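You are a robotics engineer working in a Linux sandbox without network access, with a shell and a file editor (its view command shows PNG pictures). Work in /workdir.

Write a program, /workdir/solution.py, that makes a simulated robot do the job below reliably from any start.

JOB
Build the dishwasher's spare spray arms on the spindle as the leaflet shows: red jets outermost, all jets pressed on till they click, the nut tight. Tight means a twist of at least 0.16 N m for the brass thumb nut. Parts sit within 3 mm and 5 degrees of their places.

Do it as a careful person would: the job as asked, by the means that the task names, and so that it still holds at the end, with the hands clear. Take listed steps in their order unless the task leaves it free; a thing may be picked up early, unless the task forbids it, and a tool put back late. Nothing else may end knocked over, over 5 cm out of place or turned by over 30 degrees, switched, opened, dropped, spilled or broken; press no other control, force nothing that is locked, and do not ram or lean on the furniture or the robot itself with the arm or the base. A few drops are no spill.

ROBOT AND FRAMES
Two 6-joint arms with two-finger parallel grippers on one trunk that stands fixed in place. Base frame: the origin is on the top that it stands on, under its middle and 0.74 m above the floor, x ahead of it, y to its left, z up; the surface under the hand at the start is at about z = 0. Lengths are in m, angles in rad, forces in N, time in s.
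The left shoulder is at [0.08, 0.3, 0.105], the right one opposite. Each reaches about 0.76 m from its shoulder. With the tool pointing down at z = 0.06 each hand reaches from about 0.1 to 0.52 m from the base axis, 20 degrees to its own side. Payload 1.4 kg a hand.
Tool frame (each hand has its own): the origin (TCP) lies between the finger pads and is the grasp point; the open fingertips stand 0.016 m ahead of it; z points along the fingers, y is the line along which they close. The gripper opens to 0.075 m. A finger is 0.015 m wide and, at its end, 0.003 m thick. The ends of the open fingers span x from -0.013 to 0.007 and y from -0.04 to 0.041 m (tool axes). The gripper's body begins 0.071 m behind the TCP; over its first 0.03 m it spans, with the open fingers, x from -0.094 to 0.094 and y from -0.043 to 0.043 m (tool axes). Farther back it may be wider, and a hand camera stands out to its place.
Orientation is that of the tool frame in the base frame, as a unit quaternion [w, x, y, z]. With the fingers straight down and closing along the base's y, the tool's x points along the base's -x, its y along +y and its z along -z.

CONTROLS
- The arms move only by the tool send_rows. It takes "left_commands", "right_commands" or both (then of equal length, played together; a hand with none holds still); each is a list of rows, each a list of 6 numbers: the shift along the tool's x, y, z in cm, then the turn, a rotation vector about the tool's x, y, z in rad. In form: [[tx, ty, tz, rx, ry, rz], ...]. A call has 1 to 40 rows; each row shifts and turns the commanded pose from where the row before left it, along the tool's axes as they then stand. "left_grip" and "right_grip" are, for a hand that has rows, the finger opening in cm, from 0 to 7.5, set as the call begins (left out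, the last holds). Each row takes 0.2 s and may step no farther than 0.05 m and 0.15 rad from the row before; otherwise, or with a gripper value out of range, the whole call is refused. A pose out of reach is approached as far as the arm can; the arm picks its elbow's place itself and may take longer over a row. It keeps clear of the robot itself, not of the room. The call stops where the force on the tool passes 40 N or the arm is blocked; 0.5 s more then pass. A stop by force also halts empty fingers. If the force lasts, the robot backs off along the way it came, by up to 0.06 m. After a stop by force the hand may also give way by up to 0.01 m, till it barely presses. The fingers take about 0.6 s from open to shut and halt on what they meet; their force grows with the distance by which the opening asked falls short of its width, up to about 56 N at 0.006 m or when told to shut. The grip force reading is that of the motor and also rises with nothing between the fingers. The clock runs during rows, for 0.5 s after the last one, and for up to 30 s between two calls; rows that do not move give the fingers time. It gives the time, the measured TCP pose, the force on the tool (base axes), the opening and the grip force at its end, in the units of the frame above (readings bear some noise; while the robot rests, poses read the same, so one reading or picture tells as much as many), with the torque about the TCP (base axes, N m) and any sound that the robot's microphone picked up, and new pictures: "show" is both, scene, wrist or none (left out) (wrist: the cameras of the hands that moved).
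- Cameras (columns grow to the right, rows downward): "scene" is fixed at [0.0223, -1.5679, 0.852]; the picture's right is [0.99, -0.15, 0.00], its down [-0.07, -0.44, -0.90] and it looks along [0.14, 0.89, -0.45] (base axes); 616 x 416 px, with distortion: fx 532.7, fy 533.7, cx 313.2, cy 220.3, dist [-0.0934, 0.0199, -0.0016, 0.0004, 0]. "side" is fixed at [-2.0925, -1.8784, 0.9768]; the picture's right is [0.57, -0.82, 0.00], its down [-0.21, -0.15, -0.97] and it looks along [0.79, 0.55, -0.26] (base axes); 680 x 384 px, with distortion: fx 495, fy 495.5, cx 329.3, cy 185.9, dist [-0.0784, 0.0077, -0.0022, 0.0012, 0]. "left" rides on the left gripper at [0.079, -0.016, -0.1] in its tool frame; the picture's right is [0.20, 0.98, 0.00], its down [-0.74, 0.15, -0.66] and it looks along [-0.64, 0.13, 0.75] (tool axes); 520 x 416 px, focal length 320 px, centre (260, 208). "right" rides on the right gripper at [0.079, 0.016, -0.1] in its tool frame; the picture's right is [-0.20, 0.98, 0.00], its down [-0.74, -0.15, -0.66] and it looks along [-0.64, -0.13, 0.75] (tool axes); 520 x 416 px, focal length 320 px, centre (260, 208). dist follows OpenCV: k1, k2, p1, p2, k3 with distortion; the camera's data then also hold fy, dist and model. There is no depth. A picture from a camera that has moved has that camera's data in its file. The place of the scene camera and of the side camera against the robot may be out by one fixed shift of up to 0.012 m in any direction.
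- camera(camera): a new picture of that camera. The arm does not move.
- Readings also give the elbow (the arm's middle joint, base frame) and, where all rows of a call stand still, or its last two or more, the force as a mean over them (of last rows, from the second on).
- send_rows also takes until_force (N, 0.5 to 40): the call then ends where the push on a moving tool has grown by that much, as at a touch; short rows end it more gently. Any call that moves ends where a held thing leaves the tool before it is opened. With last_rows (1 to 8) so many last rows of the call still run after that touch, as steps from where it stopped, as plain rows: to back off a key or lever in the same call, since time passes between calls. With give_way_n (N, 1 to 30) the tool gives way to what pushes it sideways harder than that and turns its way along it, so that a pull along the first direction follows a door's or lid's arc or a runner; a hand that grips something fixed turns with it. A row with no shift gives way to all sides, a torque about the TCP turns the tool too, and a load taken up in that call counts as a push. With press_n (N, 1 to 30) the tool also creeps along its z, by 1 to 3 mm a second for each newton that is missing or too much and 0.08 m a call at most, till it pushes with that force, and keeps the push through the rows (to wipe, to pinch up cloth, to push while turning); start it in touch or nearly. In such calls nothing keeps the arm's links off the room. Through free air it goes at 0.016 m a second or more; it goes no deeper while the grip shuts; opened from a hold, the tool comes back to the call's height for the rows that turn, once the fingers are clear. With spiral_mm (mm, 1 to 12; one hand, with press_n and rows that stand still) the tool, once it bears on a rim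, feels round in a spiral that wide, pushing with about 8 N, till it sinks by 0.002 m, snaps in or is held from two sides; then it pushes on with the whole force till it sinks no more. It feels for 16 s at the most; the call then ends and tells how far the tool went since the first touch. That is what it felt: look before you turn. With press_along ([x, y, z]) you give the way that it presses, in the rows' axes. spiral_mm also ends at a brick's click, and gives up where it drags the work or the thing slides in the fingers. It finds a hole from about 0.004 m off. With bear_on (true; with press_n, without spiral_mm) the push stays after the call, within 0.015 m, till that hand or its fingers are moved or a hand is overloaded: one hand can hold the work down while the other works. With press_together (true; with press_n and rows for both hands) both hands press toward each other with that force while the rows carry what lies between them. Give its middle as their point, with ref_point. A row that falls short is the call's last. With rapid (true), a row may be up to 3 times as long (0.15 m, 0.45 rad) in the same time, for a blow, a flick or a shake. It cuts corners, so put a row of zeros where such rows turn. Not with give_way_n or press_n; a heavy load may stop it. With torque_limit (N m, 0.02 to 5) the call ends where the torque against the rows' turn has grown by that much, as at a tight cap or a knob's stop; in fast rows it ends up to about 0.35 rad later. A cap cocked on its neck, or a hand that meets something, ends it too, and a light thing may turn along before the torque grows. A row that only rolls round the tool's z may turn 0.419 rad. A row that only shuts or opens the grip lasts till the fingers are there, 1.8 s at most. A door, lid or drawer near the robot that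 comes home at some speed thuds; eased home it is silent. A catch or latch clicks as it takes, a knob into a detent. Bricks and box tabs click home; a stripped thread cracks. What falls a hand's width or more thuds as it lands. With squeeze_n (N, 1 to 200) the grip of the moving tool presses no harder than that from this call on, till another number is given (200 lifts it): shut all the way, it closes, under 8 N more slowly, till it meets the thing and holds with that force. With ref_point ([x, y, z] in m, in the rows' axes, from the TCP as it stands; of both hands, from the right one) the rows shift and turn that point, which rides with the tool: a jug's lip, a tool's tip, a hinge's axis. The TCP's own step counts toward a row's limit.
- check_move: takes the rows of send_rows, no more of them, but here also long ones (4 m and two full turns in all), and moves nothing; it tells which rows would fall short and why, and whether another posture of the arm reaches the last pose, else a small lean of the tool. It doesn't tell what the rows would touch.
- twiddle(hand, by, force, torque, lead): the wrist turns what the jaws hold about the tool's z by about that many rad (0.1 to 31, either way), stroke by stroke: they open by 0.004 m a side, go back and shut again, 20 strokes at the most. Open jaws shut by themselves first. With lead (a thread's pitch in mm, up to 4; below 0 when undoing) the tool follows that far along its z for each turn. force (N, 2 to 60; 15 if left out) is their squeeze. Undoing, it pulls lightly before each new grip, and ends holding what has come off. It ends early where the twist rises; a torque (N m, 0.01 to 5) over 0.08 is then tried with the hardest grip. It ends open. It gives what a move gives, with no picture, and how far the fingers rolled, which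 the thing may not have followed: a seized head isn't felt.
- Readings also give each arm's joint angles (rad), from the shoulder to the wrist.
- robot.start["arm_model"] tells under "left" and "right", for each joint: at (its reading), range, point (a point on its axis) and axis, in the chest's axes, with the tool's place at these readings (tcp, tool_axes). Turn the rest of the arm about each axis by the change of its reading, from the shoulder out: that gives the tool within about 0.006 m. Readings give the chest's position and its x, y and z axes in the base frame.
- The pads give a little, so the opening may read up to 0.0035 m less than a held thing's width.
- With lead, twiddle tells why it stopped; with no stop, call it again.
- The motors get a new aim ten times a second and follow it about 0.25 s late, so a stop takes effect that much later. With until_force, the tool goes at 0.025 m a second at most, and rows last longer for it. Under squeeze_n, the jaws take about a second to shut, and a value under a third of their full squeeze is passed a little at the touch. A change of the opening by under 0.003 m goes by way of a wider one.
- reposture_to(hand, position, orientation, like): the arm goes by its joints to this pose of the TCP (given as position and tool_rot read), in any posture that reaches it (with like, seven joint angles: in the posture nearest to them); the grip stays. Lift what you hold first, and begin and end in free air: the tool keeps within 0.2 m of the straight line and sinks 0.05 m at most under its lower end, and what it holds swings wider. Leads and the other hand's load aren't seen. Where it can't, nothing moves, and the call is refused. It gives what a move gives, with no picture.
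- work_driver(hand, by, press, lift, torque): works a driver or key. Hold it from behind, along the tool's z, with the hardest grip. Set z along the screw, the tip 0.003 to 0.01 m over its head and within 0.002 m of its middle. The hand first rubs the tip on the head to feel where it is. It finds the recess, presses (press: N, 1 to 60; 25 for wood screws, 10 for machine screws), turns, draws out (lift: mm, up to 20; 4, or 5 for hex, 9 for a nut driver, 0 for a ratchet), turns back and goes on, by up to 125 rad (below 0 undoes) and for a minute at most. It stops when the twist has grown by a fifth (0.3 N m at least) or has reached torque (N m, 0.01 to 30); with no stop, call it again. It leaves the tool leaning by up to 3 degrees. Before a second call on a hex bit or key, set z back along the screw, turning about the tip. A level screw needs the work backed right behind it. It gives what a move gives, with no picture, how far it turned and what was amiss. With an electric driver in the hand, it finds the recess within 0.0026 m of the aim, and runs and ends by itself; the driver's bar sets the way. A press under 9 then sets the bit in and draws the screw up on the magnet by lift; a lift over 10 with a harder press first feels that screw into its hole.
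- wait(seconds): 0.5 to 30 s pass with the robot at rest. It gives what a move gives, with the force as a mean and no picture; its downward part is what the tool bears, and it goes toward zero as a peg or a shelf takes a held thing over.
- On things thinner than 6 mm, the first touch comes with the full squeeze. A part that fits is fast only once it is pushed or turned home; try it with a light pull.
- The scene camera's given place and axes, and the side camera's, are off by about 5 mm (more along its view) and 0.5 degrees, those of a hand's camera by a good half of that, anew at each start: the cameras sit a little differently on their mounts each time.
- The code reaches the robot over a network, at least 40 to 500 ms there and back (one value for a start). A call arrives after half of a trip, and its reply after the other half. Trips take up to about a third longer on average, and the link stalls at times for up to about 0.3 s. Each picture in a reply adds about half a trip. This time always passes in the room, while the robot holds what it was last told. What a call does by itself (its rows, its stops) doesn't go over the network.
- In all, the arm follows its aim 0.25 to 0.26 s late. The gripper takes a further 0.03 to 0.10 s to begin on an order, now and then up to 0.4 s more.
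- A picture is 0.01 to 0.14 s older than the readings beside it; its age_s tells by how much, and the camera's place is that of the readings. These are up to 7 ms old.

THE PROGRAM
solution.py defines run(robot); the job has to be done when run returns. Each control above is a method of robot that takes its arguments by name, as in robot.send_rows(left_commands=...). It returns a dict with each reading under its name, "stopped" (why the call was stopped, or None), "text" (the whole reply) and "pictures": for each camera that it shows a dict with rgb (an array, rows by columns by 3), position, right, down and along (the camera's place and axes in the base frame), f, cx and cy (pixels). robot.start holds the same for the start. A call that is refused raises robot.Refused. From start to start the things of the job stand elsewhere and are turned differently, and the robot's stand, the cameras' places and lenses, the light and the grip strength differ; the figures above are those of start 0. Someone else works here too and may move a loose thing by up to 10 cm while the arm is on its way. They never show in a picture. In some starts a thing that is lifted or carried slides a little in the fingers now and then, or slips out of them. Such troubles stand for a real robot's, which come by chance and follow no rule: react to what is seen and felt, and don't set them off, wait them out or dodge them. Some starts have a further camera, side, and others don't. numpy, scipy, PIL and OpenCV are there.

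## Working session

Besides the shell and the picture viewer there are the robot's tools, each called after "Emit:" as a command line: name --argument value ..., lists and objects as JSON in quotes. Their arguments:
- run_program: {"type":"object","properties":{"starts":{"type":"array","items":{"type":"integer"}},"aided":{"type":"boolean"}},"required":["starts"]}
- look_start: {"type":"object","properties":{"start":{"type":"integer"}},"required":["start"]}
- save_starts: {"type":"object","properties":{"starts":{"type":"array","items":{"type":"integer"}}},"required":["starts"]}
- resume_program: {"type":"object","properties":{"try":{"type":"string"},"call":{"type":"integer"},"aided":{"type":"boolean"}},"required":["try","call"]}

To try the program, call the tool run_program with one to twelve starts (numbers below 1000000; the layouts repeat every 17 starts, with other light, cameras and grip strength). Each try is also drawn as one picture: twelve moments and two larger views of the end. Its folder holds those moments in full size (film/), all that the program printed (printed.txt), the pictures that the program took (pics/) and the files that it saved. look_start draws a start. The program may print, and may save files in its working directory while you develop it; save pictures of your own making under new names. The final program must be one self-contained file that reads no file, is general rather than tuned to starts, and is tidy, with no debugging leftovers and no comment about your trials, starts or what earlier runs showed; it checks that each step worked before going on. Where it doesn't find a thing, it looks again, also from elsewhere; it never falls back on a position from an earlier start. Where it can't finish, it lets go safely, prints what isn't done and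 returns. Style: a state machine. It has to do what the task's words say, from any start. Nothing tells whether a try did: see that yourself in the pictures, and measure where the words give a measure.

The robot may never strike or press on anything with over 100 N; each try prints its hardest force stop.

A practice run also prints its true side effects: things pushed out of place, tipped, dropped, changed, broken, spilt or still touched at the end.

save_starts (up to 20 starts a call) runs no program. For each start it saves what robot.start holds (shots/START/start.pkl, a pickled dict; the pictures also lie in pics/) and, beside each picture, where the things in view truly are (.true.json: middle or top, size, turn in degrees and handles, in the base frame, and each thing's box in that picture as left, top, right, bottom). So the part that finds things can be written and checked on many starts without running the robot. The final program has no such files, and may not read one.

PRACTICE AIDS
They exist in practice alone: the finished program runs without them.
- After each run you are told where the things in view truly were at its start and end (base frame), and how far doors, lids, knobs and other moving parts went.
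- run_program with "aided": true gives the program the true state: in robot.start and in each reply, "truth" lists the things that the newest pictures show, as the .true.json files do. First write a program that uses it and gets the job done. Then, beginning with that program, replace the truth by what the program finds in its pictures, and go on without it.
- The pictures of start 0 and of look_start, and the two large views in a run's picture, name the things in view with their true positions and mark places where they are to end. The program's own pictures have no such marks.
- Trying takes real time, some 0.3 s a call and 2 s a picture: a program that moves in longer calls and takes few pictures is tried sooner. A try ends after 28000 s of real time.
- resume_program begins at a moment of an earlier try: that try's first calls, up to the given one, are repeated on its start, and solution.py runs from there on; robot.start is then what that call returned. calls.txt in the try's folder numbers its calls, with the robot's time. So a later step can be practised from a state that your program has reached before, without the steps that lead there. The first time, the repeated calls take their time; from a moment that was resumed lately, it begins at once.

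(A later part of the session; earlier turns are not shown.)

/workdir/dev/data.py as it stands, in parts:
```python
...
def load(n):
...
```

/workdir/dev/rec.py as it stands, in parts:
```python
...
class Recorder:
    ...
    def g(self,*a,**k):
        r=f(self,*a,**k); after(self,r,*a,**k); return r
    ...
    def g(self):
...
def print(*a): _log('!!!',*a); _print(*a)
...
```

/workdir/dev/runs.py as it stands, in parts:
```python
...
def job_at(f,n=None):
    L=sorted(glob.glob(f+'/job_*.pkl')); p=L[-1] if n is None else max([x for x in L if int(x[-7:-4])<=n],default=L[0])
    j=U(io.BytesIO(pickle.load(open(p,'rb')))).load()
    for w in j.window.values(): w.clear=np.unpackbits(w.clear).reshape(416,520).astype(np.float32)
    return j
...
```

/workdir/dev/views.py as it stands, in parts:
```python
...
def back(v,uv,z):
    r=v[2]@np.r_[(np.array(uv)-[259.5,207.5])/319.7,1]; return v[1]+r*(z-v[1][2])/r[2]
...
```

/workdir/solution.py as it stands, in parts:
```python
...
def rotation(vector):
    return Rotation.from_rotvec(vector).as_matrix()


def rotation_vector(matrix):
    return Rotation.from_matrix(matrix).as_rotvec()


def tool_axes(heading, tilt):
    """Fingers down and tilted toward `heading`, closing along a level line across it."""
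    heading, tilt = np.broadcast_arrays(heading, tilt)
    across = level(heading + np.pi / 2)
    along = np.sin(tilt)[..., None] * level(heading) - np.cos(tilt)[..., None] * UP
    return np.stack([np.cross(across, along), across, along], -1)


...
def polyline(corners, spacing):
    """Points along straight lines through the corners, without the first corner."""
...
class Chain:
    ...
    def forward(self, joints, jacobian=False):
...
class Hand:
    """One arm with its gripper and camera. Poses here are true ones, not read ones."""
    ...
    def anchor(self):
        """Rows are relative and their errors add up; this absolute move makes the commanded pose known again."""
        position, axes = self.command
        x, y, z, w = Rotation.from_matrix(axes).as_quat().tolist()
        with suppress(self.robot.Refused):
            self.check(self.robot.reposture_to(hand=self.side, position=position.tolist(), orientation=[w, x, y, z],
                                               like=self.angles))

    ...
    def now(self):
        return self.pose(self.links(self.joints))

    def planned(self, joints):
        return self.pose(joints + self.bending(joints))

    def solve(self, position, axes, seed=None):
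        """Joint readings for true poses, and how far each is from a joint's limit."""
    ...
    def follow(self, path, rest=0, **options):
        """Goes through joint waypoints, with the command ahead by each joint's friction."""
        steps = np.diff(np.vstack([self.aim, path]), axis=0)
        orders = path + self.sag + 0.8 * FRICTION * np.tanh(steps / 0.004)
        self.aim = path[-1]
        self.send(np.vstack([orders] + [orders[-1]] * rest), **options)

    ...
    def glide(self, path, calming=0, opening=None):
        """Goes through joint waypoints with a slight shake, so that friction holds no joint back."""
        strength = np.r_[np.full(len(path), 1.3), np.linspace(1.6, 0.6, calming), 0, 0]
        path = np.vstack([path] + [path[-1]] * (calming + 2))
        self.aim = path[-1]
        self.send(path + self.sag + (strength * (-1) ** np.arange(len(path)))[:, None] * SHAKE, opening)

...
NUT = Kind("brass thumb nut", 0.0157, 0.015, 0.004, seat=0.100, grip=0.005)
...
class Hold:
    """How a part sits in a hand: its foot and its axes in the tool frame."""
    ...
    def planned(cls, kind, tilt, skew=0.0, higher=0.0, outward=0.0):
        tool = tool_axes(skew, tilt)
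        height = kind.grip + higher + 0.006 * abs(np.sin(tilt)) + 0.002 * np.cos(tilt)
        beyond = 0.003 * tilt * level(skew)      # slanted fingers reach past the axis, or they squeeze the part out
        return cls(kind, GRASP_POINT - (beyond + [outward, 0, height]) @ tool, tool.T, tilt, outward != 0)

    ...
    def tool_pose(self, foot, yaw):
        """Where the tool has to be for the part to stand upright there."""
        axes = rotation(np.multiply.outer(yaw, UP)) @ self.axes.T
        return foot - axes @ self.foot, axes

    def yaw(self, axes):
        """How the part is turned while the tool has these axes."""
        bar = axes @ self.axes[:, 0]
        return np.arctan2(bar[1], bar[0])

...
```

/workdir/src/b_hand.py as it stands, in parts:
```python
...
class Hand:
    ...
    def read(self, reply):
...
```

```bash
cd /workdir && sed -n 296,376p runs/029_start40/log.txt | cut -c1-220; cat dev/pic.py dev/tr.py; python3 dev/tr.py 029_start50 144 151
```

```text
      settle #466 z 34 miss [0.4 0.8 0.6] sag [ 0. -3.  1. -3. -5. -7.]
      settle #470 z 22 miss [-0.3  0.2 -1.6] sag [-2.  1.  5. -5. -1. -1.]
      held #472 shift [-0.6  0.1 -0.5] foot [ 5.3  0.1 19.6] w 30.8 true-believed [-4.4  0.6  0.8] tilt 0 yaw 133.0
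#472 t=1275 cpu=85 CARRY
      settle #477 z 143 miss [-1.  -0.9 -2.5] sag [ -0.  -5.  -3.  -7. -12.  -6.]
      look #478 spindle [(array([-2.1, -2.4]), 0.83)] arms [('thin', 0.8, [(0.0, 0)]), ('wide', 88.0, [(88.0, 0)])] new []
      held #478 shift [0.  0.1 0.1] foot [ 5.3  0.2 19.7] w 30.8 true-believed [-2.4 -0.4 -0. ] tilt 0 yaw -159.0
      goal shift [-0.3 -1.  -1.4] 
#478 t=1290 cpu=86 START_NUT
      settle #479 z 133 miss [ 0.3 -0.4 -0.1] sag [ -0.  -7.  -1.  -9. -14.  -6.]
      regrip #486 z 104.8 [ 1.2  2.7 -0.5] twist before [-0.05, 0.07, -0.04] w 0.0304
      regrip #488 z 104.5 [ 0.4  0.9 -1.2] twist before [0.02, 0.06, 0.12] w 0.0308
      regrip #490 z 104.2 [ 0.9 -0.4 -1.6] twist before [0.06, 0.06, 0.11] w 0.0308
      regrip #492 z 103.8 [ 0.1  1.6 -0.9] twist before [-0.02, 0.2, 0.11] w 0.0309
      regrip #494 z 103.5 [-0.3  0.3 -2.1] twist before [0.06, 0.2, 0.11] w 0.0305
      regrip #496 z 103.2 [0.3 0.6 0.2] twist before [0.1, 0.17, 0.13] w 0.0305
      regrip #498 z 102.9 [-0.4 -0.  -0.7] twist before [0.03, 0.25, 0.08] w 0.0306
      regrip #500 z 102.6 [ 0.2  0.5 -0.2] twist before [-0.01, 0.13, 0.09] w 0.0305
      regrip #502 z 102.3 [-0.1  0.1 -0.1] twist before [0.08, 0.15, 0.14] w 0.0305
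      regrip #504 z 102.0 [-1.   1.1 -1.4] twist before [0.03, 0.19, 0.17] w 0.0307
      regrip #506 z 101.7 [-0.2  0.6 -1. ] twist before [0.02, 0.15, 0.09] w 0.0304
      regrip #508 z 101.3 [ 0.3  0.3 -1.1] twist before [0.02, 0.0, 0.1] w 0.0307
      regrip #510 z 101.0 [-0.9  0.5 -0.4] twist before [-0.07, 0.25, 0.11] w 0.0305
      regrip #512 z 100.7 [ 0.1 -0.6 -2.2] twist before [0.05, 0.22, 0.09] w 0.0308
      regrip #514 z 100.4 [-1.   1.1 -0.4] twist before [-0.01, 0.24, 0.1] w 0.0306
      regrip #516 z 100.1 [-0.6 -0.5 -1.4] twist before [-0.14, 0.32, 0.14] w 0.0308
      regrip #518 z 99.8 [-0.2 -0.  -2.1] twist before [-0.14, 0.25, 0.11] w 0.0305
      regrip #520 z 99.5 [-0.1  0.1 -2.4] twist before [-0.06, 0.21, 0.15] w 0.0307
      regrip #522 z 99.2 [-0.6 -0.3 -1.5] twist before [-0.13, 0.22, 0.11] w 0.0306
      regrip #524 z 98.8 [-0.1  0.2 -2.7] twist before [-0.13, 0.28, 0.09] w 0.0307
      settle #529 z 120 miss [-3.4  0.1 -5.6] sag [ -9.  10. -25.  25.   0.  -8.]
      regrip #529 z 98.6 [-0.  -0.3 -3.6] twist before [-0.01, -0.05, 0.05] w 0.0456
      settle #534 z 120 miss [-3.6  1.1 -5.9] sag [-12.  12. -25.  25.  -3. -11.]
      regrip #534 z 98.6 [-1.2 -0.  -3.4] twist before [-0.03, -0.04, 0.04] w 0.0458
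      settle #539 z 120 miss [-3.   1.1 -6.2] sag [-12.  12. -25.  25.   0.  -9.]
      regrip #539 z 98.6 [-0.7  0.1 -4.4] twist before [-0.02, -0.09, 0.05] w 0.0451
#540 t=1562 cpu=87 TIGHTEN
      settle #544 z 120 miss [-3.6  0.5 -8.9] sag [-10.  13. -25.  25.  -3. -12.]
      regrip #544 z 98.6 [-1.6  0.8 -4.2] twist before [-0.03, -0.01, -0.03] w 0.0459
#552 t=1592 cpu=87 CHECK_STACK
      look #553 spindle [(array([-0.3,  0.1]), 0.68)] arms [('wide', 79.6, [(85.0, 0)])] new []
#553 t=1592 cpu=88 CHOOSE
#553 t=1592 cpu=88 INSPECT
#553 t=1592 cpu=88 TURN_ARM
      settle #556 z 92 miss [-0.4  3.7  1.7] sag [-3.  1. -1. -1. -0. -7.]
      look #557 spindle [] arms [('wide', 78.9, [(85.0, 0)])] new []
      settle #559 z 62 miss [-1.7  0.8  8.5] sag [ -9.  25.  10. -25.   0.  -5.]
      settle #562 z 62 miss [5.4 3.  8.6] sag [-13.  25.  23.  -5.  -9. -13.]
      look #565 spindle [] arms [('wide', 92.6, [(94.0, 0)])] new []
#565 t=1628 cpu=89 CHOOSE
#565 t=1628 cpu=89 INSPECT
#565 t=1628 cpu=89 TURN_ARM
      settle #569 z 92 miss [ 0. -2. -4.] sag [-1. -3. -4. -1.  3.  4.]
      look #570 spindle [] arms [('wide', 90.9, [(94.0, 0)])] new []
      settle #572 z 62 miss [1.7 1.  7.4] sag [ -4.  16.  12. -10.  -5.   3.]
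      settle #575 z 62 miss [-0.1  1.6  6.1] sag [-12.  25.  21. -22. -11.   2.]
      look #578 spindle [] arms [('wide', 92.1, [(93.0, 0)])] new []
#578 t=1665 cpu=91 CHOOSE
#578 t=1665 cpu=91 INSPECT
#578 t=1665 cpu=91 TURN_ARM
      settle #582 z 92 miss [-0.  -1.8 -5. ] sag [ 3. -8. -2. -4.  1. -3.]
      look #583 spindle [] arms [('wide', 89.8, [(93.0, 0)])] new []
      settle #585 z 62 miss [1.8 2.6 7.1] sag [-5. 16.  7. -6. -0.  3.]
      settle #588 z 62 miss [0.2 3.1 6.1] sag [-11.  25.  13.  -7.   6.  -2.]
      look #591 spindle [] arms [('wide', 92.1, [(92.0, 0)])] new []
#591 t=1701 cpu=92 CHOOSE
#591 t=1701 cpu=92 INSPECT
#591 t=1701 cpu=92 TURN_ARM
      settle #595 z 92 miss [-0.7 -1.8 -2.4] sag [ 0. -6. -4.  0. -3. -5.]
      look #596 spindle [] arms [('wide', 89.4, [(92.0, 0)])] new []
      settle #598 z 62 miss [1.4 2.  7.2] sag [-6. 17.  7. -5. -4.  7.]
      settle #601 z 62 miss [0.5 2.3 6. ] sag [-11.  25.  18. -11.  -3.  -8.]
      look #604 spindle [] arms [('wide', 93.3, [(93.0, 0)])] new []
#604 t=1737 cpu=94 CHOOSE
#604 t=1737 cpu=94 INSPECT
      look #608 spindle [(array([-0.4,  1.1]), 0.66)] arms [('wide', 94.7, [(93.0, 0)])] new []
      look #611 spindle [(array([-0.5,  0.3]), 0.71)] arms [('wide', 92.4, [(93.0, 0)])] new []
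      look #615 spindle [(array([ 0.4, -1.3]), 0.75)] arms [('wide', 95.4, [(93.0, 0)])] new []
!!! done
"""python3 dev/pic.py run cols scale call...  -> /tmp/m.png ; the pictures of these call numbers"""
import sys,glob,os,pickle,cv2,numpy as np
def paths(f):
    log=pickle.load(open(f+'/calls.pkl','rb')); P=sorted((p for p in glob.glob(f+'/pics/*.png') if '/000_' not in p),key=lambda p:int(os.path.basename(p).split('_')[0])); N=[n for n,(a,b,d) in enumerate(log) if n and isinstance(d,dict) for _ in (d.get('pictures') or {})]
    return dict(zip(N,P))
if __name__=='__main__':
    f,cols,sc=sys.argv[1],int(sys.argv[2]),float(sys.argv[3]); P=paths(f); ims=[]
    crop=os.environ.get('CROP')
    for n in map(int,sys.argv[4:]):
        im=cv2.imread(P[n])
        if crop: x0,y0,x1,y1=map(int,crop.split(',')); im=im[y0:y1,x0:x1]
        im=cv2.resize(im,None,fx=sc,fy=sc,interpolation=cv2.INTER_CUBIC if sc>1 else cv2.INTER_AREA); cv2.putText(im,str(n),(3,14),0,.5,(0,255,255),1); ims.append(im)
    while len(ims)%cols: ims.append(0*ims[0])
    cv2.imwrite('/tmp/m.png',np.vstack([np.hstack(ims[i:i+cols]) for i in range(0,len(ims),cols)]))
"""python3 dev/tr.py run a b : believed tool pose, force, ... for each call"""
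import sys; sys.path.insert(0,'dev')
from runs import *
np.set_printoptions(precision=1,suppress=True,linewidth=200)
f=sys.argv[1]; log=pickle.load(open(f+'/calls.pkl','rb')); GL={g[0]:g for g in pickle.load(open(f+'/glides.pkl','rb'))}
for a,b in zip(map(int,sys.argv[2::2]),map(int,sys.argv[3::2])):
  j=job_at(f,a); H={h.side:h for h in j.hands}; print('--')
  for n in range(a,b+1):
    name,kw,d=log[n]
    if not isinstance(d,dict): print(n,name,d); continue
    if name=='camera':
        print(n,'camera'); continue
    side=[k.split('_')[0] for k in kw if k.endswith('commands')]; side=side[0] if side else kw.get('hand'); h=H[side]; h.read(d)
    p,R=h.planned(h.joints); aim=''
    if n in GL: aim=h.planned(GL[n][5])[0]*1e3
    print(n,kw.get(side+'_commands'),'p',p*1e3,'aim',aim,'F',np.array(d[side+'_contact_force']),'T',np.array(d[side+'_wrist_torque'])*100,'w %.1f'%(d[side+'_width']*1e3),'g',d[side+'_gripper_force'],d.get('heard') or '',(d.get('stopped') or '')[:60])Traceback (most recent call last):
  File "/workdir/dev/tr.py", line 5, in <module>
    f=sys.argv[1]; log=pickle.load(open(f+'/calls.pkl','rb')); GL={g[0]:g for g in pickle.load(open(f+'/glides.pkl','rb'))}
                                   ~~~~^^^^^^^^^^^^^^^^^^^^^
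FileNotFoundError: [Errno 2] No such file or directory: '029_start50/calls.pkl'
```

```bash
cd /workdir && python3 dev/tr.py runs/029_start50 144 151; python3 dev/tr.py runs/029_start40 479 545 | cut -c1-150 | awk 'NR<10 || NR>36'; python3 dev/pic.py runs/029_start40 3 0.9 478 553 557 608 611 615
```

```text
--
144 camera
145 19 p [173.3 179.4  47. ] aim [172.4 177.7  43.4] F [-1.1 -0.6  0.9] T [-6. -8. -6.] w 58.2 g 0.1  
146 15 p [173.5 177.5  42.2] aim [172.4 177.7  43.4] F [-1.1 -1.4 -0.1] T [-1. -3.  2.] w 58.2 g 0.1  
147 18 p [173.  177.1  23. ] aim [172.4 177.7  23.4] F [1.1 0.3 0.6] T [-11.   0.  -5.] w 58.2 g 0.1  
148 6 p [172.4 177.3  22.8] aim  F [-0.4 -1.7  0.2] T [-10.  -8.  -5.] w 27.2 g 57.1  
149 4 p [172.7 177.5  23. ] aim  F [-1.  -3.2 -0.1] T [ 1. -1. -1.] w 57.3 g 0.0  
150 21 p [174.2 178.4 134.7] aim [172.4 177.7 143.4] F [-1.1 -2.4 -2.7] T [ 7. -5.  0.] w 57.3 g 0.1  
151 camera
--
479 17 p [ 386.6 -265.7  132.9] aim [ 386.3 -265.4  132.8] F [ 1.   0.3 -0.4] T [-5.  5. -5.] w 30.8 g 53.9  
480 12 p [ 386.1 -262.9  126.7] aim [ 386.3 -265.4  119.8] F [1.3 0.  4.7] T [13. 45.  2.] w 30.8 g 53.7  
481 40 p [ 386.2 -264.8  127. ] aim  F [7.9 0.8 2.6] T [11. 68. -5.] w 30.8 g 54.6  
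482 17 p [ 386.2 -263.8  126.6] aim [ 381.3 -265.4  123.9] F [4.3 0.1 1.5] T [11. 37. -5.] w 30.8 g 53.9  
483 9 p [ 386.3 -263.8  126.3] aim [ 386.3 -265.4  119.8] F [ 0.9 -0.6  4.7] T [ 5. 47. -9.] w 30.8 g 53.7  
484 15 p [ 386.4 -256.2  125.7] aim  F [-4.9 -2.6  3.7] T [-11.  25.   7.] w 30.8 g 54.2  
485 5 p [ 386.7 -257.4  126.1] aim [ 386.5 -257.1  125.9] F [3.4 1.4 2.1] T [-5.  7. -4.] w 30.4 g 54.3  
486 17 p [ 388.1 -263.7  125.7] aim  F [-4.4  1.4 -3.4] T [ -7.  -8. -10.] w 45.6 g 0.2  
514 18 p [ 386.  -265.3  121.4] aim  F [-5.2  1.1 -3. ] T [ -3.  -8. -10.] w 45.5 g 0.0  
515 20 p [ 385.8 -255.3  120.5] aim  F [-4.6 -3.9  0.9] T [-14.  32.  14.] w 30.8 g 32.1  
516 18 p [ 386.4 -267.   120.1] aim  F [-5.5  1.6 -2.7] T [-6. -5. -8.] w 45.6 g 0.0  
517 20 p [ 385.3 -255.1  119.1] aim  F [-4.  -2.8  0.2] T [-14.  25.  11.] w 30.5 g 30.7  
518 18 p [ 386.8 -266.5  119.1] aim  F [-4.7  2.7 -3.1] T [-6. -5. -6.] w 45.7 g 0.0  
519 20 p [ 385.7 -255.2  118.4] aim  F [-4.8 -3.2 -1.1] T [-6. 21. 15.] w 30.7 g 30.3  
520 18 p [ 386.8 -266.3  118.5] aim  F [-6.   2.2 -3.4] T [ -7.  -6. -12.] w 45.6 g 0.0  
521 20 p [ 386.1 -255.6  118.3] aim  F [-2.9 -4.1 -0.3] T [-13.  22.  11.] w 30.6 g 30.9  
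522 18 p [ 386.3 -266.7  119.1] aim  F [-4.   1.2 -3.2] T [-5. -7. -8.] w 45.4 g 0.1  
523 20 p [ 385.6 -255.   117.6] aim  F [-3.4 -3.3 -0.4] T [-13.  28.   9.] w 30.7 g 30.5  
524 18 p [ 386.8 -266.2  117.6] aim  F [-4.3  1.4 -2.3] T [ -4.  -3. -12.] w 45.3 g 0.1  
525 20 p [ 385.9 -255.1  117. ] aim  F [-3.4 -3.5 -0.5] T [-12.  28.  13.] w 30.5 g 30.8  
526 18 p [ 386.9 -266.8  116.4] aim  F [-5.3  1.6 -2.7] T [-4. -4. -8.] w 45.6 g 0.1  
527 16 p [ 386.1 -261.8  114.7] aim [ 387.  -265.5  120.1] F [2.5 0.4 1.4] T [1. 5. 0.] w 45.6 g 0.0  
528 15 p [ 384.9 -263.6  116. ] aim [ 387.  -265.5  120.1] F [-1.5  0.5 -1.1] T [-1. -5.  5.] w 45.6 g 0.0  
529 15 p [ 383.8 -266.3  114.5] aim [ 387.  -265.5  120.1] F [-2.5  1.5 -1.9] T [-1. -2. -1.] w 45.6 g 0.0  
530 20 p [ 385.4 -255.1  114.7] aim  F [-3.2 -3.4  0. ] T [-8. 20. 13.] w 30.9 g 31.4  
531 18 p [ 385.7 -266.5  116.6] aim  F [-5.7  2.1 -2.9] T [ -6.  -8. -11.] w 45.8 g 0.1  
532 16 p [ 386.3 -261.9  114.9] aim [ 387.  -265.5  120.1] F [ 1.  -0.8 -0.3] T [-1.  0.  3.] w 45.8 g 0.1  
533 15 p [ 384.3 -263.6  115.5] aim [ 387.  -265.5  120.1] F [-2.6 -0.6 -2.9] T [-3. -4.  4.] w 45.8 g 0.0  
534 15 p [ 383.5 -265.3  114.1] aim [ 387.  -265.5  120.1] F [-2.6  0.1 -1.4] T [-1. -1. -3.] w 45.8 g 0.1  
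535 20 p [ 386.4 -255.6  114.5] aim  F [-5.1 -4.4  0.1] T [-4. 12. 15.] w 30.9 g 30.2  
536 18 p [ 386.2 -266.4  115.6] aim  F [-5.1  2.1 -2.8] T [-3. -7. -9.] w 45.1 g 0.0  
537 16 p [ 385.1 -261.5  114.4] aim [ 387.  -265.5  120.1] F [ 0.6 -0.2  0.4] T [1. 0. 2.] w 45.1 g 0.0  
538 15 p [ 384.  -263.3  113.4] aim [ 387.  -265.5  120.1] F [-2.2  0.2 -2.4] T [-2. -9.  5.] w 45.1 g 0.0  
539 15 p [ 384.1 -265.4  113.8] aim [ 387.  -265.5  120.1] F [-0.5  1.  -0.4] T [-1. -2.  1.] w 45.1 g 0.1  
540 20 p [ 385.4 -255.1  113.6] aim  F [-3.9 -5.2  0.2] T [ 4. 13. 36.] w 30.8 g 31.2  
541 18 p [ 385.3 -265.7  115.8] aim  F [-6.5  1.2 -1.9] T [-8. -2. -6.] w 45.9 g 0.1  
542 16 p [ 384.8 -261.5  113.7] aim [ 387.  -265.5  120.1] F [-0.1 -0.2 -0.3] T [ 2.  0. -1.] w 45.9 g 0.0  
543 15 p [ 382.2 -264.1  111.7] aim [ 387.  -265.5  120.1] F [-2.5  1.1 -2. ] T [-3. -1. -3.] w 45.9 g 0.0  
544 15 p [ 383.5 -265.9  111.1] aim [ 387.  -265.5  120.1] F [-1.5  1.4 -2.5] T [-1. -2. -1.] w 45.9 g 0.1  
545 6 p [ 384.5 -266.3  111.3] aim  F [1.1 0.8 0.1] T [-7.  6.  4.] w 30.7 g 53.5  
```

View /tmp/m.png

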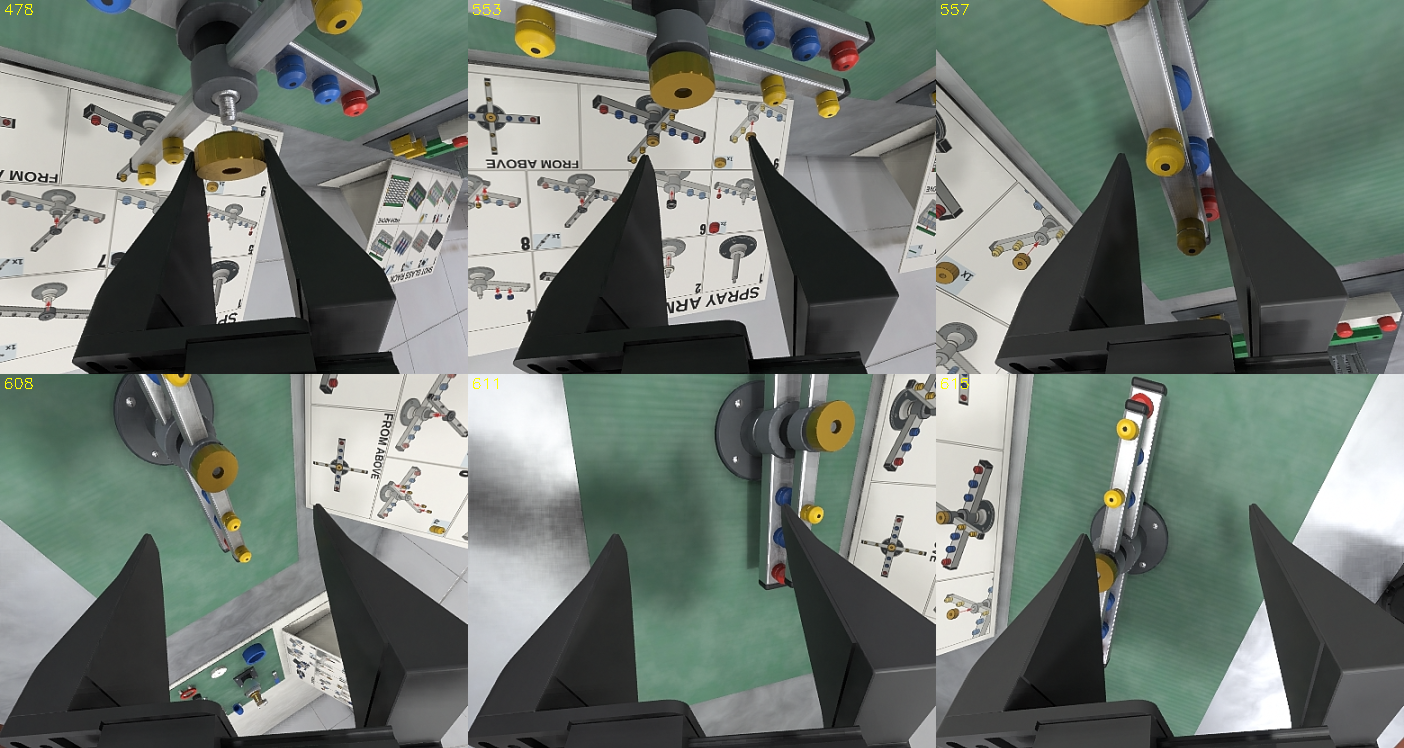

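```bash
cd /workdir && cat > /tmp/a.py <<'EOF'
import sys; sys.path.insert(0,'dev')
from runs import *
np.set_printoptions(precision=3,suppress=True,linewidth=200)
f=sys.argv[1]; log=pickle.load(open(f+'/calls.pkl','rb')); GL={g[0]:g for g in pickle.load(open(f+'/glides.pkl','rb'))}
j=job_at(f,int(sys.argv[2])); H={h.side:h for h in j.hands}; h=H[sys.argv[4]]; print(h.chain.low,h.chain.high)
for n in range(int(sys.argv[2]),int(sys.argv[3])):
    name,kw,d=log[n]
    if name=='camera': continue
    h.read(d); print(n,name[:4],h.joints,(GL[n][5]+GL[n][6]-h.joints)*1e3 if n in GL else '', [k for k in d if not k.startswith(('left','right'))])
EOF
python3 /tmp/a.py runs/029_start40 476 556 right | awk 'NR<14 || NR>44' | cut -c1-200
```

```text
[-2.583 -1.536  0.5   -1.536  0.035 -2.059] [3.019 2.059 3.054 1.536 3.107 2.059]
476 send [ 0.009 -0.052  1.863  0.907  1.216 -0.693] [ -0.05   -5.905   0.327 -10.375 -10.408  -5.094] ['stopped', 'clock', 'chest position', 'chest axes', 'truth', 'pictures']
477 send [ 0.01  -0.058  1.867  0.897  1.211 -0.697] [ -0.231  -5.137  -5.02   -6.476 -12.796  -5.065] ['stopped', 'clock', 'chest position', 'chest axes', 'truth', 'pictures']
479 send [ 0.006 -0.056  1.899  0.862  1.205 -0.703] [  0.075  -7.882   0.184  -9.864 -12.893  -4.792] ['stopped', 'clock', 'chest position', 'chest axes', 'truth', 'pictures']
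480 send [ 0.009 -0.067  1.938  0.82   1.195 -0.699] [ -2.766   3.396  12.021 -21.446  -4.268  -8.709] ['stopped', 'clock', 'chest position', 'chest axes', 'truth', 'pictures']
481 send [-0.002 -0.082  1.957  0.799  1.186 -0.697]  ['stopped', 'clock', 'chest position', 'chest axes', 'truth', 'pictures']
482 send [ 0.007 -0.074  1.947  0.809  1.198 -0.689] [ -0.666 -10.205   5.669   7.346  -7.258 -18.065] ['stopped', 'clock', 'chest position', 'chest axes', 'truth', 'pictures']
483 send [ 0.006 -0.072  1.947  0.809  1.196 -0.69 ] [  0.478   8.64    3.413 -10.379  -4.924 -17.284] ['stopped', 'clock', 'chest position', 'chest axes', 'truth', 'pictures']
484 send [0.312 0.008 1.857 0.947 2.141 0.957]  ['stopped', 'clock', 'chest position', 'chest axes', 'truth', 'pictures']
485 send [0.309 0.009 1.855 0.95  2.142 0.959] [  1.31   -8.693   1.537 -11.507 -13.795  -8.972] ['stopped', 'clock', 'chest position', 'chest axes', 'truth', 'pictures']
486 send [ 0.006 -0.06   1.936  0.815  1.196 -0.695]  ['stopped', 'clock', 'chest position', 'chest axes', 'truth', 'pictures']
487 send [0.305 0.028 1.834 0.969 2.139 0.972]  ['stopped', 'clock', 'chest position', 'chest axes', 'truth', 'pictures']
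488 send [ 0.    -0.067  1.947  0.806  1.194 -0.696]  ['stopped', 'clock', 'chest position', 'chest axes', 'truth', 'pictures']
520 send [-0.002 -0.063  1.967  0.788  1.195 -0.698]  ['stopped', 'clock', 'chest position', 'chest axes', 'truth', 'pictures']
521 send [0.314 0.015 1.877 0.929 2.142 0.971]  ['stopped', 'clock', 'chest position', 'chest axes', 'truth', 'pictures']
522 send [-0.003 -0.065  1.967  0.791  1.194 -0.7  ]  ['stopped', 'clock', 'chest position', 'chest axes', 'truth', 'pictures']
523 send [0.316 0.018 1.876 0.933 2.141 0.972]  ['stopped', 'clock', 'chest position', 'chest axes', 'truth', 'pictures']
524 send [-0.001 -0.063  1.97   0.784  1.195 -0.698]  ['stopped', 'clock', 'chest position', 'chest axes', 'truth', 'pictures']
525 send [0.318 0.025 1.872 0.938 2.149 0.978]  ['stopped', 'clock', 'chest position', 'chest axes', 'truth', 'pictures']
526 send [-0.005 -0.061  1.974  0.781  1.191 -0.703]  ['stopped', 'clock', 'chest position', 'chest axes', 'truth', 'pictures']
527 send [ 0.011 -0.066  1.987  0.767  1.191 -0.703] [ -6.08    3.328 -38.009  29.951  -2.66   -2.622] ['stopped', 'clock', 'chest position', 'chest axes', 'truth', 'pictures']
528 send [ 0.007 -0.066  1.978  0.782  1.197 -0.697] [ -8.917  11.066 -53.909  42.802  -1.07   -7.009] ['stopped', 'clock', 'chest position', 'chest axes', 'truth', 'pictures']
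529 send [ 0.    -0.057  1.972  0.796  1.198 -0.699] [ -5.647  10.374 -47.499  35.208   1.036  -7.319] ['stopped', 'clock', 'chest position', 'chest axes', 'truth', 'pictures']
530 send [0.314 0.021 1.882 0.927 2.139 0.976]  ['stopped', 'clock', 'chest position', 'chest axes', 'truth', 'pictures']
531 send [-0.003 -0.068  1.98   0.778  1.195 -0.694]  ['stopped', 'clock', 'chest position', 'chest axes', 'truth', 'pictures']
532 send [ 0.009 -0.068  1.99   0.763  1.19  -0.701] [ -4.9     5.914 -40.988  34.396  -1.291  -4.514] ['stopped', 'clock', 'chest position', 'chest axes', 'truth', 'pictures']
533 send [ 0.009 -0.063  1.975  0.788  1.2   -0.698] [ -9.354   9.92  -50.971  39.802  -2.46   -7.102] ['stopped', 'clock', 'chest position', 'chest axes', 'truth', 'pictures']
534 send [ 0.004 -0.06   1.977  0.791  1.201 -0.697] [ -9.918  13.174 -52.197  40.439  -2.555 -10.265] ['stopped', 'clock', 'chest position', 'chest axes', 'truth', 'pictures']
535 send [0.316 0.022 1.885 0.922 2.147 0.977]  ['stopped', 'clock', 'chest position', 'chest axes', 'truth', 'pictures']
536 send [-0.003 -0.064  1.979  0.777  1.193 -0.697]  ['stopped', 'clock', 'chest position', 'chest axes', 'truth', 'pictures']
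537 send [ 0.011 -0.073  1.996  0.761  1.191 -0.7  ] [ -6.346  10.401 -47.205  36.643  -1.929  -5.91 ] ['stopped', 'clock', 'chest position', 'chest axes', 'truth', 'pictures']
538 send [ 0.008 -0.058  1.979  0.786  1.197 -0.699] [-10.236   8.842 -54.182  43.566  -0.337  -7.424] ['stopped', 'clock', 'chest position', 'chest axes', 'truth', 'pictures']
539 send [ 0.003 -0.059  1.978  0.788  1.199 -0.7  ] [-10.032  12.525 -53.217  43.726   0.811  -7.883] ['stopped', 'clock', 'chest position', 'chest axes', 'truth', 'pictures']
540 send [0.315 0.016 1.894 0.913 2.138 0.963]  ['stopped', 'clock', 'chest position', 'chest axes', 'truth', 'pictures']
541 send [-0.001 -0.069  1.984  0.775  1.193 -0.695]  ['stopped', 'clock', 'chest position', 'chest axes', 'truth', 'pictures']
542 send [ 0.012 -0.075  2.     0.757  1.193 -0.697] [ -7.407  12.309 -51.478  40.533  -4.518  -8.579] ['stopped', 'clock', 'chest position', 'chest axes', 'truth', 'pictures']
543 send [ 0.005 -0.063  1.989  0.783  1.195 -0.698] [ -7.721  14.307 -64.582  48.686  -0.802 -10.47 ] ['stopped', 'clock', 'chest position', 'chest axes', 'truth', 'pictures']
544 send [ 0.003 -0.056  1.983  0.785  1.202 -0.699] [ -7.995  13.461 -58.978  46.982  -2.548 -11.331] ['stopped', 'clock', 'chest position', 'chest axes', 'truth', 'pictures']
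545 send [ 0.001 -0.055  1.983  0.781  1.2   -0.7  ]  ['stopped', 'clock', 'chest position', 'chest axes', 'truth', 'pictures']
546 send [ 0.014 -0.085  2.017  0.736  1.221 -0.652]  ['stopped', 'clock', 'chest position', 'chest axes', 'truth', 'pictures']
547 send [ 0.026 -0.099  2.032  0.713  1.256 -0.592]  ['stopped', 'clock', 'chest position', 'chest axes', 'truth', 'pictures']
548 send [ 0.036 -0.118  2.055  0.68   1.286 -0.532]  ['stopped', 'clock', 'chest position', 'chest axes', 'truth', 'pictures']
549 send [ 0.046 -0.125  2.063  0.667  1.317 -0.476]  ['stopped', 'clock', 'chest position', 'chest axes', 'truth', 'pictures']
550 send [ 0.056 -0.135  2.075  0.648  1.345 -0.431]  ['stopped', 'clock', 'chest position', 'chest axes', 'truth', 'pictures']
551 send [ 0.06  -0.144  2.077  0.646  1.345 -0.4  ]  ['stopped', 'clock', 'chest position', 'chest axes', 'truth', 'pictures']
552 send [ 0.06  -0.142  1.886  0.845  1.348 -0.399] [ -6.552  18.846 -67.177  41.907  -2.257  -5.123] ['stopped', 'clock', 'chest position', 'chest axes', 'truth', 'pictures']
554 send [ 0.441  0.445  1.339  1.364  1.593 -0.949]  ['stopped', 'clock', 'chest position', 'chest axes', 'truth', 'pictures']
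555 repo [ 0.439  0.451  1.279  1.402  1.593 -0.961]  ['stopped', 'clock', 'chest position', 'chest axes', 'truth', 'pictures']
```

```bash
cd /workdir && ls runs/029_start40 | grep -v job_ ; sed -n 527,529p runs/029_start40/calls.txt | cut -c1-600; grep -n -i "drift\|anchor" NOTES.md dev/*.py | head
```

```text
calls.pkl
calls.txt
film
film.png
glides.pkl
links.pkl
log.txt
pics
printed.txt
solution.py
527 1509.2 s send_rows
528 1513.0 s send_rows
529 1516.7 s send_rows
```

```bash
cd /workdir && cat src/*.py > solution.py && cat >> solution.py <<'EOF'

def run(robot):
    np.set_printoptions(precision=1,suppress=True,linewidth=200)
    h=Hand(robot,'right')
    lifts = h.now()[0] + np.array([[0, 0, 0.02], [0, 0, 0.04], [-0.01, 0, 0.06]])
    h.follow(h.solve(lifts, tool_axes(0.0, np.array([0.05, 0.2, 0.35])), h.joints)[0])
    A=np.array([0.0,-0.15,1.8,0.9,1.2,-0.7]); h.follow(polyline([h.aim,A],0.14),rest=1); h.anchor()
    p0,R0=h.planned(A); hold=Hold.planned(NUT,0.6); yaw=hold.yaw(R0); foot=p0+R0@hold.foot
    print(robot.check_move(right_commands=[[0,0,0,0,0,0]])['text'])
    def measure(tag,n=2):
        out=[]
        for _ in range(n):
            h.glide(A[None],12); p,R=h.planned(h.joints); out.append(np.r_[(p-p0)*1e3,rotation_vector(R@R0.T)*1e3])
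        print(tag,np.mean(out,0))
    def strokes(n,lead=True):
        for _ in range(n):
            for t in (np.linspace(0,1.57,15)[1:],np.linspace(1.57,0,15)[1:]):
                h.follow(h.solve(*hold.tool_pose(foot,yaw-t))[0],rest=1)
    measure('start',3)
    for i in range(3): measure('shakes',7)
    h.anchor(); measure('anchored',3)
    for i in range(2): strokes(6); measure('strokes')
    h.anchor(); measure('anchored',3)
    old=Hand.rows
    def rows(s,orders):
        R,path=old(s,orders); P,Ax=s.chain.forward(path); p,a=getattr(s,'real',s.command); out=[]
        for pp,aa in zip(P,Ax):
            t=np.round(100*(pp-p)@a,2); r=np.round(rotation_vector(a.T@aa),3); out.append(np.r_[t,r]); p=p+a@t/100; a=a@rotation(r)
        s.real=p,a
        return np.array(out),path
    Hand.rows=rows
    for i in range(2): measure('rounded shakes',7)
    for i in range(2): strokes(6); measure('rounded strokes')
EOF
```

```text
(no output)
```

Emit:
run_program --starts '[40]' --aided true

```text
start 40: the program ran to its end; ended at 382 s after 106 calls; force stops 0; side effects: none; picture: runs/030_start40/film.png
truly, at the start (base frame, m): slide ring middle [0.326, 0.078, 0.008], turned -149.0 degrees; wide wash arm middle [0.256, -0.036, 0.016], turned 87.0 degrees; spacer bush middle [0.506, -0.249, 0.011], turned -103.0 degrees; thin rinse arm middle [0.17, -0.495, 0.012], turned -111.0 degrees; brass thumb nut middle [0.55, -0.564, 0.008], turned 133.0 degrees; wash jet middle [0.157, -0.196, 0.008], turned -81.0 degrees; wash jet middle [0.291, -0.296, 0.011], turned 83.0 degrees; drive jet middle [0.429, -0.005, 0.011], turned -167.0 degrees; drive jet middle [0.455, -0.219, 0.011], turned 115.0 degrees; rinse jet middle [0.287,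 -0.382, 0.011], turned -40.0 degrees; rinse jet middle [0.428, -0.593, 0.011], turned 28.0 degrees; rinse jet middle [0.406, -0.505, 0.011], turned 45.0 degrees; rinse jet middle [0.202, -0.334, 0.008], turned -85.0 degrees; top rail middle [0.369, 0.295, 0.009], turned 0.0 degrees; top rail middle [0.369, 0.243, 0.009], turned 0.0 degrees; push pin middle [0.409, 0.185, 0.024], turned -90.0 degrees
truly, at the end (base frame, m): slide ring middle [0.326, 0.078, 0.008], turned -149.0 degrees; wide wash arm middle [0.256, -0.036, 0.016], turned 87.0 degrees; spacer bush middle [0.506, -0.249, 0.011], turned -103.0 degrees; thin rinse arm middle [0.17, -0.495, 0.012], turned -111.0 degrees; brass thumb nut middle [0.55, -0.564, 0.008], turned 133.0 degrees; wash jet middle [0.157, -0.196, 0.008], turned -81.0 degrees; wash jet middle [0.291, -0.296, 0.011], turned 83.0 degrees; wash jet middle [0.54, 0.052, 0.008], turned 154.0 degrees; drive jet middle [0.429, -0.005, 0.011], turned -167.0 degrees; drive jet middle [0.455, -0.219, 0.011], turned 115.0 degrees; rinse jet middle [0.287, -0.382, 0.011], turned -40.0 degrees; rinse jet middle [0.428, -0.593, 0.011], turned 28.0 degrees; rinse jet middle [0.406, -0.505, 0.011], turned 45.0 degrees; rinse jet middle [0.202, -0.334, 0.008], turned -85.0 degrees; top rail middle [0.369, 0.295, 0.009], turned 0.0 degrees; top rail middle [0.369, 0.243, 0.009], turned 0.0 degrees
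every row is in reach
start [-0.4  0.1 -1.1 -4.6  3.8  1.2]
shakes [-0.6  0.3 -2.1 -2.9  3.2  0.5]
shakes [ 0.3  0.5 -2.7 -2.5  2.3 -1.4]
shakes [ 0.   0.8 -3.3 -3.5  1.2 -1.8]
anchored [-0.5  0.2 -1.8 -2.1  3.  -2.7]
strokes [-0.7  0.3 -1.9 -0.6  6.5  0.8]
strokes [-2.1 -0.3 -2.3  1.7  7.7 -0.7]
anchored [-0.5  0.4 -2.  -0.9  4.8  0.2]
rounded shakes [-0.3  0.1 -1.2 -3.1  2.9  0.4]
rounded shakes [-0.1  0.2 -2.2 -4.4  4.9  4.4]
rounded strokes [-0.3  0.9 -0.8 -1.8 -0.4  8.9]
rounded strokes [-1.3  0.3 -1.5 -4.8 -1.6  8.8]
```

```bash
cd /workdir && cat src/*.py > solution.py && cat >> solution.py <<'EOF'

def run(robot):
    np.set_printoptions(precision=1,suppress=True,linewidth=200)
    h=Hand(robot,'right')
    lifts = h.now()[0] + np.array([[0, 0, 0.02], [0, 0, 0.04], [-0.01, 0, 0.06]])
    h.follow(h.solve(lifts, tool_axes(0.0, np.array([0.05, 0.2, 0.35])), h.joints)[0])
    A=np.array([0.0,-0.15,1.8,0.9,1.2,-0.7]); h.follow(polyline([h.aim,A],0.14),rest=1); h.anchor()
    p0,R0=h.planned(A)
    def measure(tag,n=2):
        out=[]
        for _ in range(n):
            h.glide(A[None],12); p,R=h.planned(h.joints); out.append(np.r_[(p-p0)@R0*1e3,rotation_vector(R0.T@R)*1e3])
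        print(tag,np.mean(out,0)); h.anchor()
    measure('start')
    for _ in range(5): robot.send_rows(right_commands=[[0.004,0.014,0,0,0,0]]*40)
    measure('tiny shift: exact 8 28; rounded 0 20')
    for _ in range(5): robot.send_rows(right_commands=[[0,0,0,0.0004,0,0.00014]]*40)
    measure('tiny turn: exact 80 0 28')
    t=np.array([1.0,0,0]); r=np.array([0,0,0.1]); back=np.r_[-(t@rotation(r)),-r]
    for _ in range(3): robot.send_rows(right_commands=[np.r_[t,r].tolist(),back.tolist()]*20)
    measure('pairs')
    for _ in range(30): robot.send_rows(right_commands=[[0.0]*6])
    measure('30 still calls')
    for i in range(16): robot.send_rows(right_commands=[[0,0,0.3*(-1)**i,0,0,0]]*2,right_grip=[0,4.5][i%2],squeeze_n=35)
    measure('16 grips')
EOF
```

```text
(no output)
```

Emit:
run_program --starts '[40]' --aided true

```text
start 40: the program ran to its end; ended at 215 s after 80 calls; force stops 0; side effects: none; picture: runs/031_start40/film.png
truly, at the start (base frame, m): slide ring middle [0.326, 0.078, 0.008], turned -149.0 degrees; wide wash arm middle [0.256, -0.036, 0.016], turned 87.0 degrees; spacer bush middle [0.506, -0.249, 0.011], turned -103.0 degrees; thin rinse arm middle [0.17, -0.495, 0.012], turned -111.0 degrees; brass thumb nut middle [0.55, -0.564, 0.008], turned 133.0 degrees; wash jet middle [0.157, -0.196, 0.008], turned -81.0 degrees; wash jet middle [0.291, -0.296, 0.011], turned 83.0 degrees; drive jet middle [0.429, -0.005, 0.011], turned -167.0 degrees; drive jet middle [0.455, -0.219, 0.011], turned 115.0 degrees; rinse jet middle [0.287, -0.382, 0.011], turned -40.0 degrees; rinse jet middle [0.428, -0.593, 0.011], turned 28.0 degrees; rinse jet middle [0.406, -0.505, 0.011], turned 45.0 degrees; rinse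 jet middle [0.202, -0.334, 0.008], turned -85.0 degrees; top rail middle [0.369, 0.295, 0.009], turned 0.0 degrees; top rail middle [0.369, 0.243, 0.009], turned 0.0 degrees; push pin middle [0.409, 0.185, 0.024], turned -90.0 degrees
truly, at the end (base frame, m): slide ring middle [0.326, 0.078, 0.008], turned -149.0 degrees; wide wash arm middle [0.256, -0.036, 0.016], turned 87.0 degrees; spacer bush middle [0.506, -0.249, 0.011], turned -103.0 degrees; thin rinse arm middle [0.17, -0.495, 0.012], turned -111.0 degrees; brass thumb nut middle [0.55, -0.564, 0.008], turned 133.0 degrees; wash jet middle [0.157, -0.196, 0.008], turned -81.0 degrees; wash jet middle [0.291, -0.296, 0.011], turned 83.0 degrees; wash jet middle [0.54, 0.052, 0.008], turned 154.0 degrees; drive jet middle [0.429, -0.005, 0.011], turned -167.0 degrees; drive jet middle [0.455, -0.219, 0.011], turned 115.0 degrees; rinse jet middle [0.287, -0.382, 0.011], turned -40.0 degrees; rinse jet middle [0.428, -0.593, 0.011], turned 28.0 degrees; rinse jet middle [0.406, -0.505, 0.011], turned 45.0 degrees; rinse jet middle [0.202, -0.334, 0.008], turned -85.0 degrees; top rail middle [0.369, 0.295, 0.009], turned 0.0 degrees; top rail middle [0.369, 0.243, 0.009], turned 0.0 degrees
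start [ 1.6  0.7  1.4 -2.8  4.8  1.4]
tiny shift: exact 8 28; rounded 0 20 [-0.4 20.7  0.2 -2.8  2.4 -2.9]
tiny turn: exact 80 0 28 [ 0.2  0.8  0.4 64.8  2.1 31.1]
pairs [-0.3  0.5  1.4 -5.4  1.9  6.5]
30 still calls [ 1.1  0.7  1.2 -3.4  3.1  3.7]
16 grips [ 0.4  0.5  1.5 -2.2  1.5  2. ]
```

```bash
cd /workdir && cat > /tmp/a.py <<'EOF'
import sys; sys.path.insert(0,'dev')
from runs import *
for f in sys.argv[1:]:
    log=pickle.load(open(f+'/calls.pkl','rb')); L=open(f+'/log.txt').read().split('\n'); out=[]; plan=''
    for i,l in enumerate(L):
        if l.startswith('   plan'): plan=l
        m=re.match(r'#(\d+) .* GRASP',l)
        if m and ' arm ' in plan:
            n=int(m[1])
            for k in range(n+1,n+12):
                kw=log[k][1] or {}
                side=[s for s in ('left','right') if kw.get(s+'_grip')==0]
                if side: out.append('%s%s%s:%.1f'%(plan.split()[1][:2],side[0][0].upper(),plan.split('tilt ')[1][2:4],1e3*log[k][2][side[0]+'_width'])); break
            else: out.append('noarrive')
    print(f,' '.join(out))
EOF
python3 /tmp/a.py runs/029_start{33,50,63,48,32,49,38,47}; grep -v settle runs/029_start63/log.txt | sed 's/spindle.*arms/arms/' | grep -A45 "plan wide" | head -70 | cut -c1-150
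```

```text
runs/029_start33 wiR80:27.2 wiR80:27.1 wiR80:27.6 wiR80:27.4 wiR80:27.4 wiR80:27.5 wiR80:27.5 wiR72:27.1 wiR72:27.6 wiR80:27.2 wiR72:27.5 wiR80:27.6 wiR80:27.6 noarrive wiL00:42.9 thL30:30.5
runs/029_start50 wiR80:27.3 wiR80:27.2 wiR72:27.3 wiR80:27.3 wiR72:27.2 wiR72:27.1 wiR80:27.4 wiR72:27.3 wiR72:27.4 wiR72:27.2 wiR72:27.5 wiR72:27.2 wiR80:27.2 wiL00:42.9 thL30:30.9
runs/029_start63 wiR80:27.5 wiR80:27.5 wiR80:27.6 wiR80:27.3 wiR80:27.3 wiR80:27.4 wiR80:27.6 wiR80:27.3 wiR80:27.2 wiR80:27.4 wiR80:28.0 wiR80:27.6 wiR80:27.3 wiR80:27.7 wiR80:27.7 wiL60:27.3 wiL60:27.7 wiL60:27.0 wiL60:27.2 wiL60:27.1 wiL60:27.1 wiL60:27.5 wiL60:26.9 wiL60:27.1 wiL60:27.2 wiL60:27.2 wiL60:27.1 wiL60:27.1 wiL60:27.6 wiL60:27.4
runs/029_start48 thR45:15.2 wiR30:43.2 thR30:30.9
runs/029_start32 wiL30:43.1 thR45:31.2
runs/029_start49 wiL30:42.8 thR45:31.1
runs/029_start38 wiL30:43.5 thR45:31.0 thL30:31.2
runs/029_start47 wiL30:43.6 thR15:31.3
   plan wide wash arm left cost 0.6 tilt 0.00 open 58 at [166.3 165.1  26. ] yaw 276 -> [390.3 140.2  38. ] 
#145 t=341 cpu=60 FETCH
      look #150 arms [] new []
!!! the wide wash arm isn't where it was
    true-believed [-19.3  95.    0. ] tilt 0 yaw -83.0
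#150 t=363 cpu=61 CHOOSE
#150 t=363 cpu=61 SEARCH
      look #153 arms [] new []
#153 t=370 cpu=62 CHOOSE
#153 t=370 cpu=62 SEARCH
      look #158 arms [] new []
#158 t=387 cpu=63 CHOOSE
#158 t=387 cpu=63 SEARCH
      look #163 arms [] new [('wide wash arm', array([148.2, 260.2,  26. ]))]
#163 t=404 cpu=65 CHOOSE
   plan wide wash arm right cost 7.3 tilt 0.80 open 58 at [148.2 260.2  26. ] yaw 97 -> [238.6 318.3   3. ] aside
#163 t=404 cpu=69 FETCH
      look #170 arms [] new []
!!! the wide wash arm isn't where it was
    true-believed [-1.2 -0.2  0. ] tilt 0 yaw -83.0
#170 t=433 cpu=70 CHOOSE
#170 t=433 cpu=70 SEARCH
      look #177 arms [] new [('wide wash arm', array([148.5, 259. ,  26. ]))]
#177 t=453 cpu=71 CHOOSE
   plan wide wash arm right cost 6.1 tilt 0.80 open 58 at [148.5 259.   26. ] yaw 97 -> [238.6 318.3   3. ] aside
#177 t=453 cpu=75 FETCH
      look #184 arms [] new []
    true-believed [-2.  1.  0.] tilt 0 yaw -83.0
#184 t=478 cpu=76 GRASP
!!! the fingers didn't get the wide wash arm
      look #193 arms [] new [('wide wash arm', array([151.7, 259.4,  26. ]))]
#193 t=507 cpu=76 CHOOSE
   plan wide wash arm right cost 5.3 tilt 0.80 open 58 at [151.7 259.4  26. ] yaw 98 -> [238.6 318.3   3. ] aside
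#193 t=507 cpu=80 FETCH
      look #198 arms [] new []
    true-believed [-4.1  0.5  0. ] tilt 0 yaw -82.0
#198 t=524 cpu=80 GRASP
!!! the fingers didn't get the wide wash arm
      look #207 arms [] new [('wide wash arm', array([153.3, 260.2,  26. ]))]
#207 t=553 cpu=81 CHOOSE
   plan wide wash arm right cost 5.0 tilt 0.80 open 58 at [153.3 260.2  26. ] yaw 99 -> [238.6 318.3   3. ] aside
#207 t=553 cpu=84 FETCH
      look #213 arms [] new []
    true-believed [-2.7  0.7  0. ] tilt 0 yaw -81.0
#213 t=574 cpu=85 GRASP
!!! the fingers didn't get the wide wash arm
      look #222 arms [] new [('wide wash arm', array([155.5, 261.4,  26. ]))]
#222 t=602 cpu=85 CHOOSE
   plan wide wash arm right cost 4.8 tilt 0.80 open 58 at [155.5 261.4  26. ] yaw 100 -> [238.6 318.3   3. ] aside
#222 t=602 cpu=88 FETCH
      look #228 arms [] new []
    true-believed [-3.6 -0.4  0. ] tilt 0 yaw -80.0
#228 t=623 cpu=88 GRASP
!!! the fingers didn't get the wide wash arm
      look #234 arms [] new []
#234 t=641 cpu=89 CHOOSE
#234 t=641 cpu=89 SEARCH
      look #238 arms [] new [('wide wash arm', array([156.6, 263. ,  26. ]))]
#238 t=649 cpu=90 CHOOSE
   plan wide wash arm right cost 4.8 tilt 0.80 open 58 at [156.6 263.   26. ] yaw 101 -> [238.6 318.3   3. ] aside
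#238 t=649 cpu=93 FETCH
      look #242 arms [] new []
    true-believed [-2.6 -0.4  0. ] tilt 0 yaw -79.0
#242 t=664 cpu=94 GRASP
!!! the fingers didn't get the wide wash arm
      look #252 arms [] new []
#252 t=696 cpu=94 CHOOSE
#252 t=696 cpu=94 SEARCH
      look #259 arms [] new [('wide wash arm', array([157.1, 262.9,  26. ]))]
#259 t=716 cpu=96 CHOOSE
```

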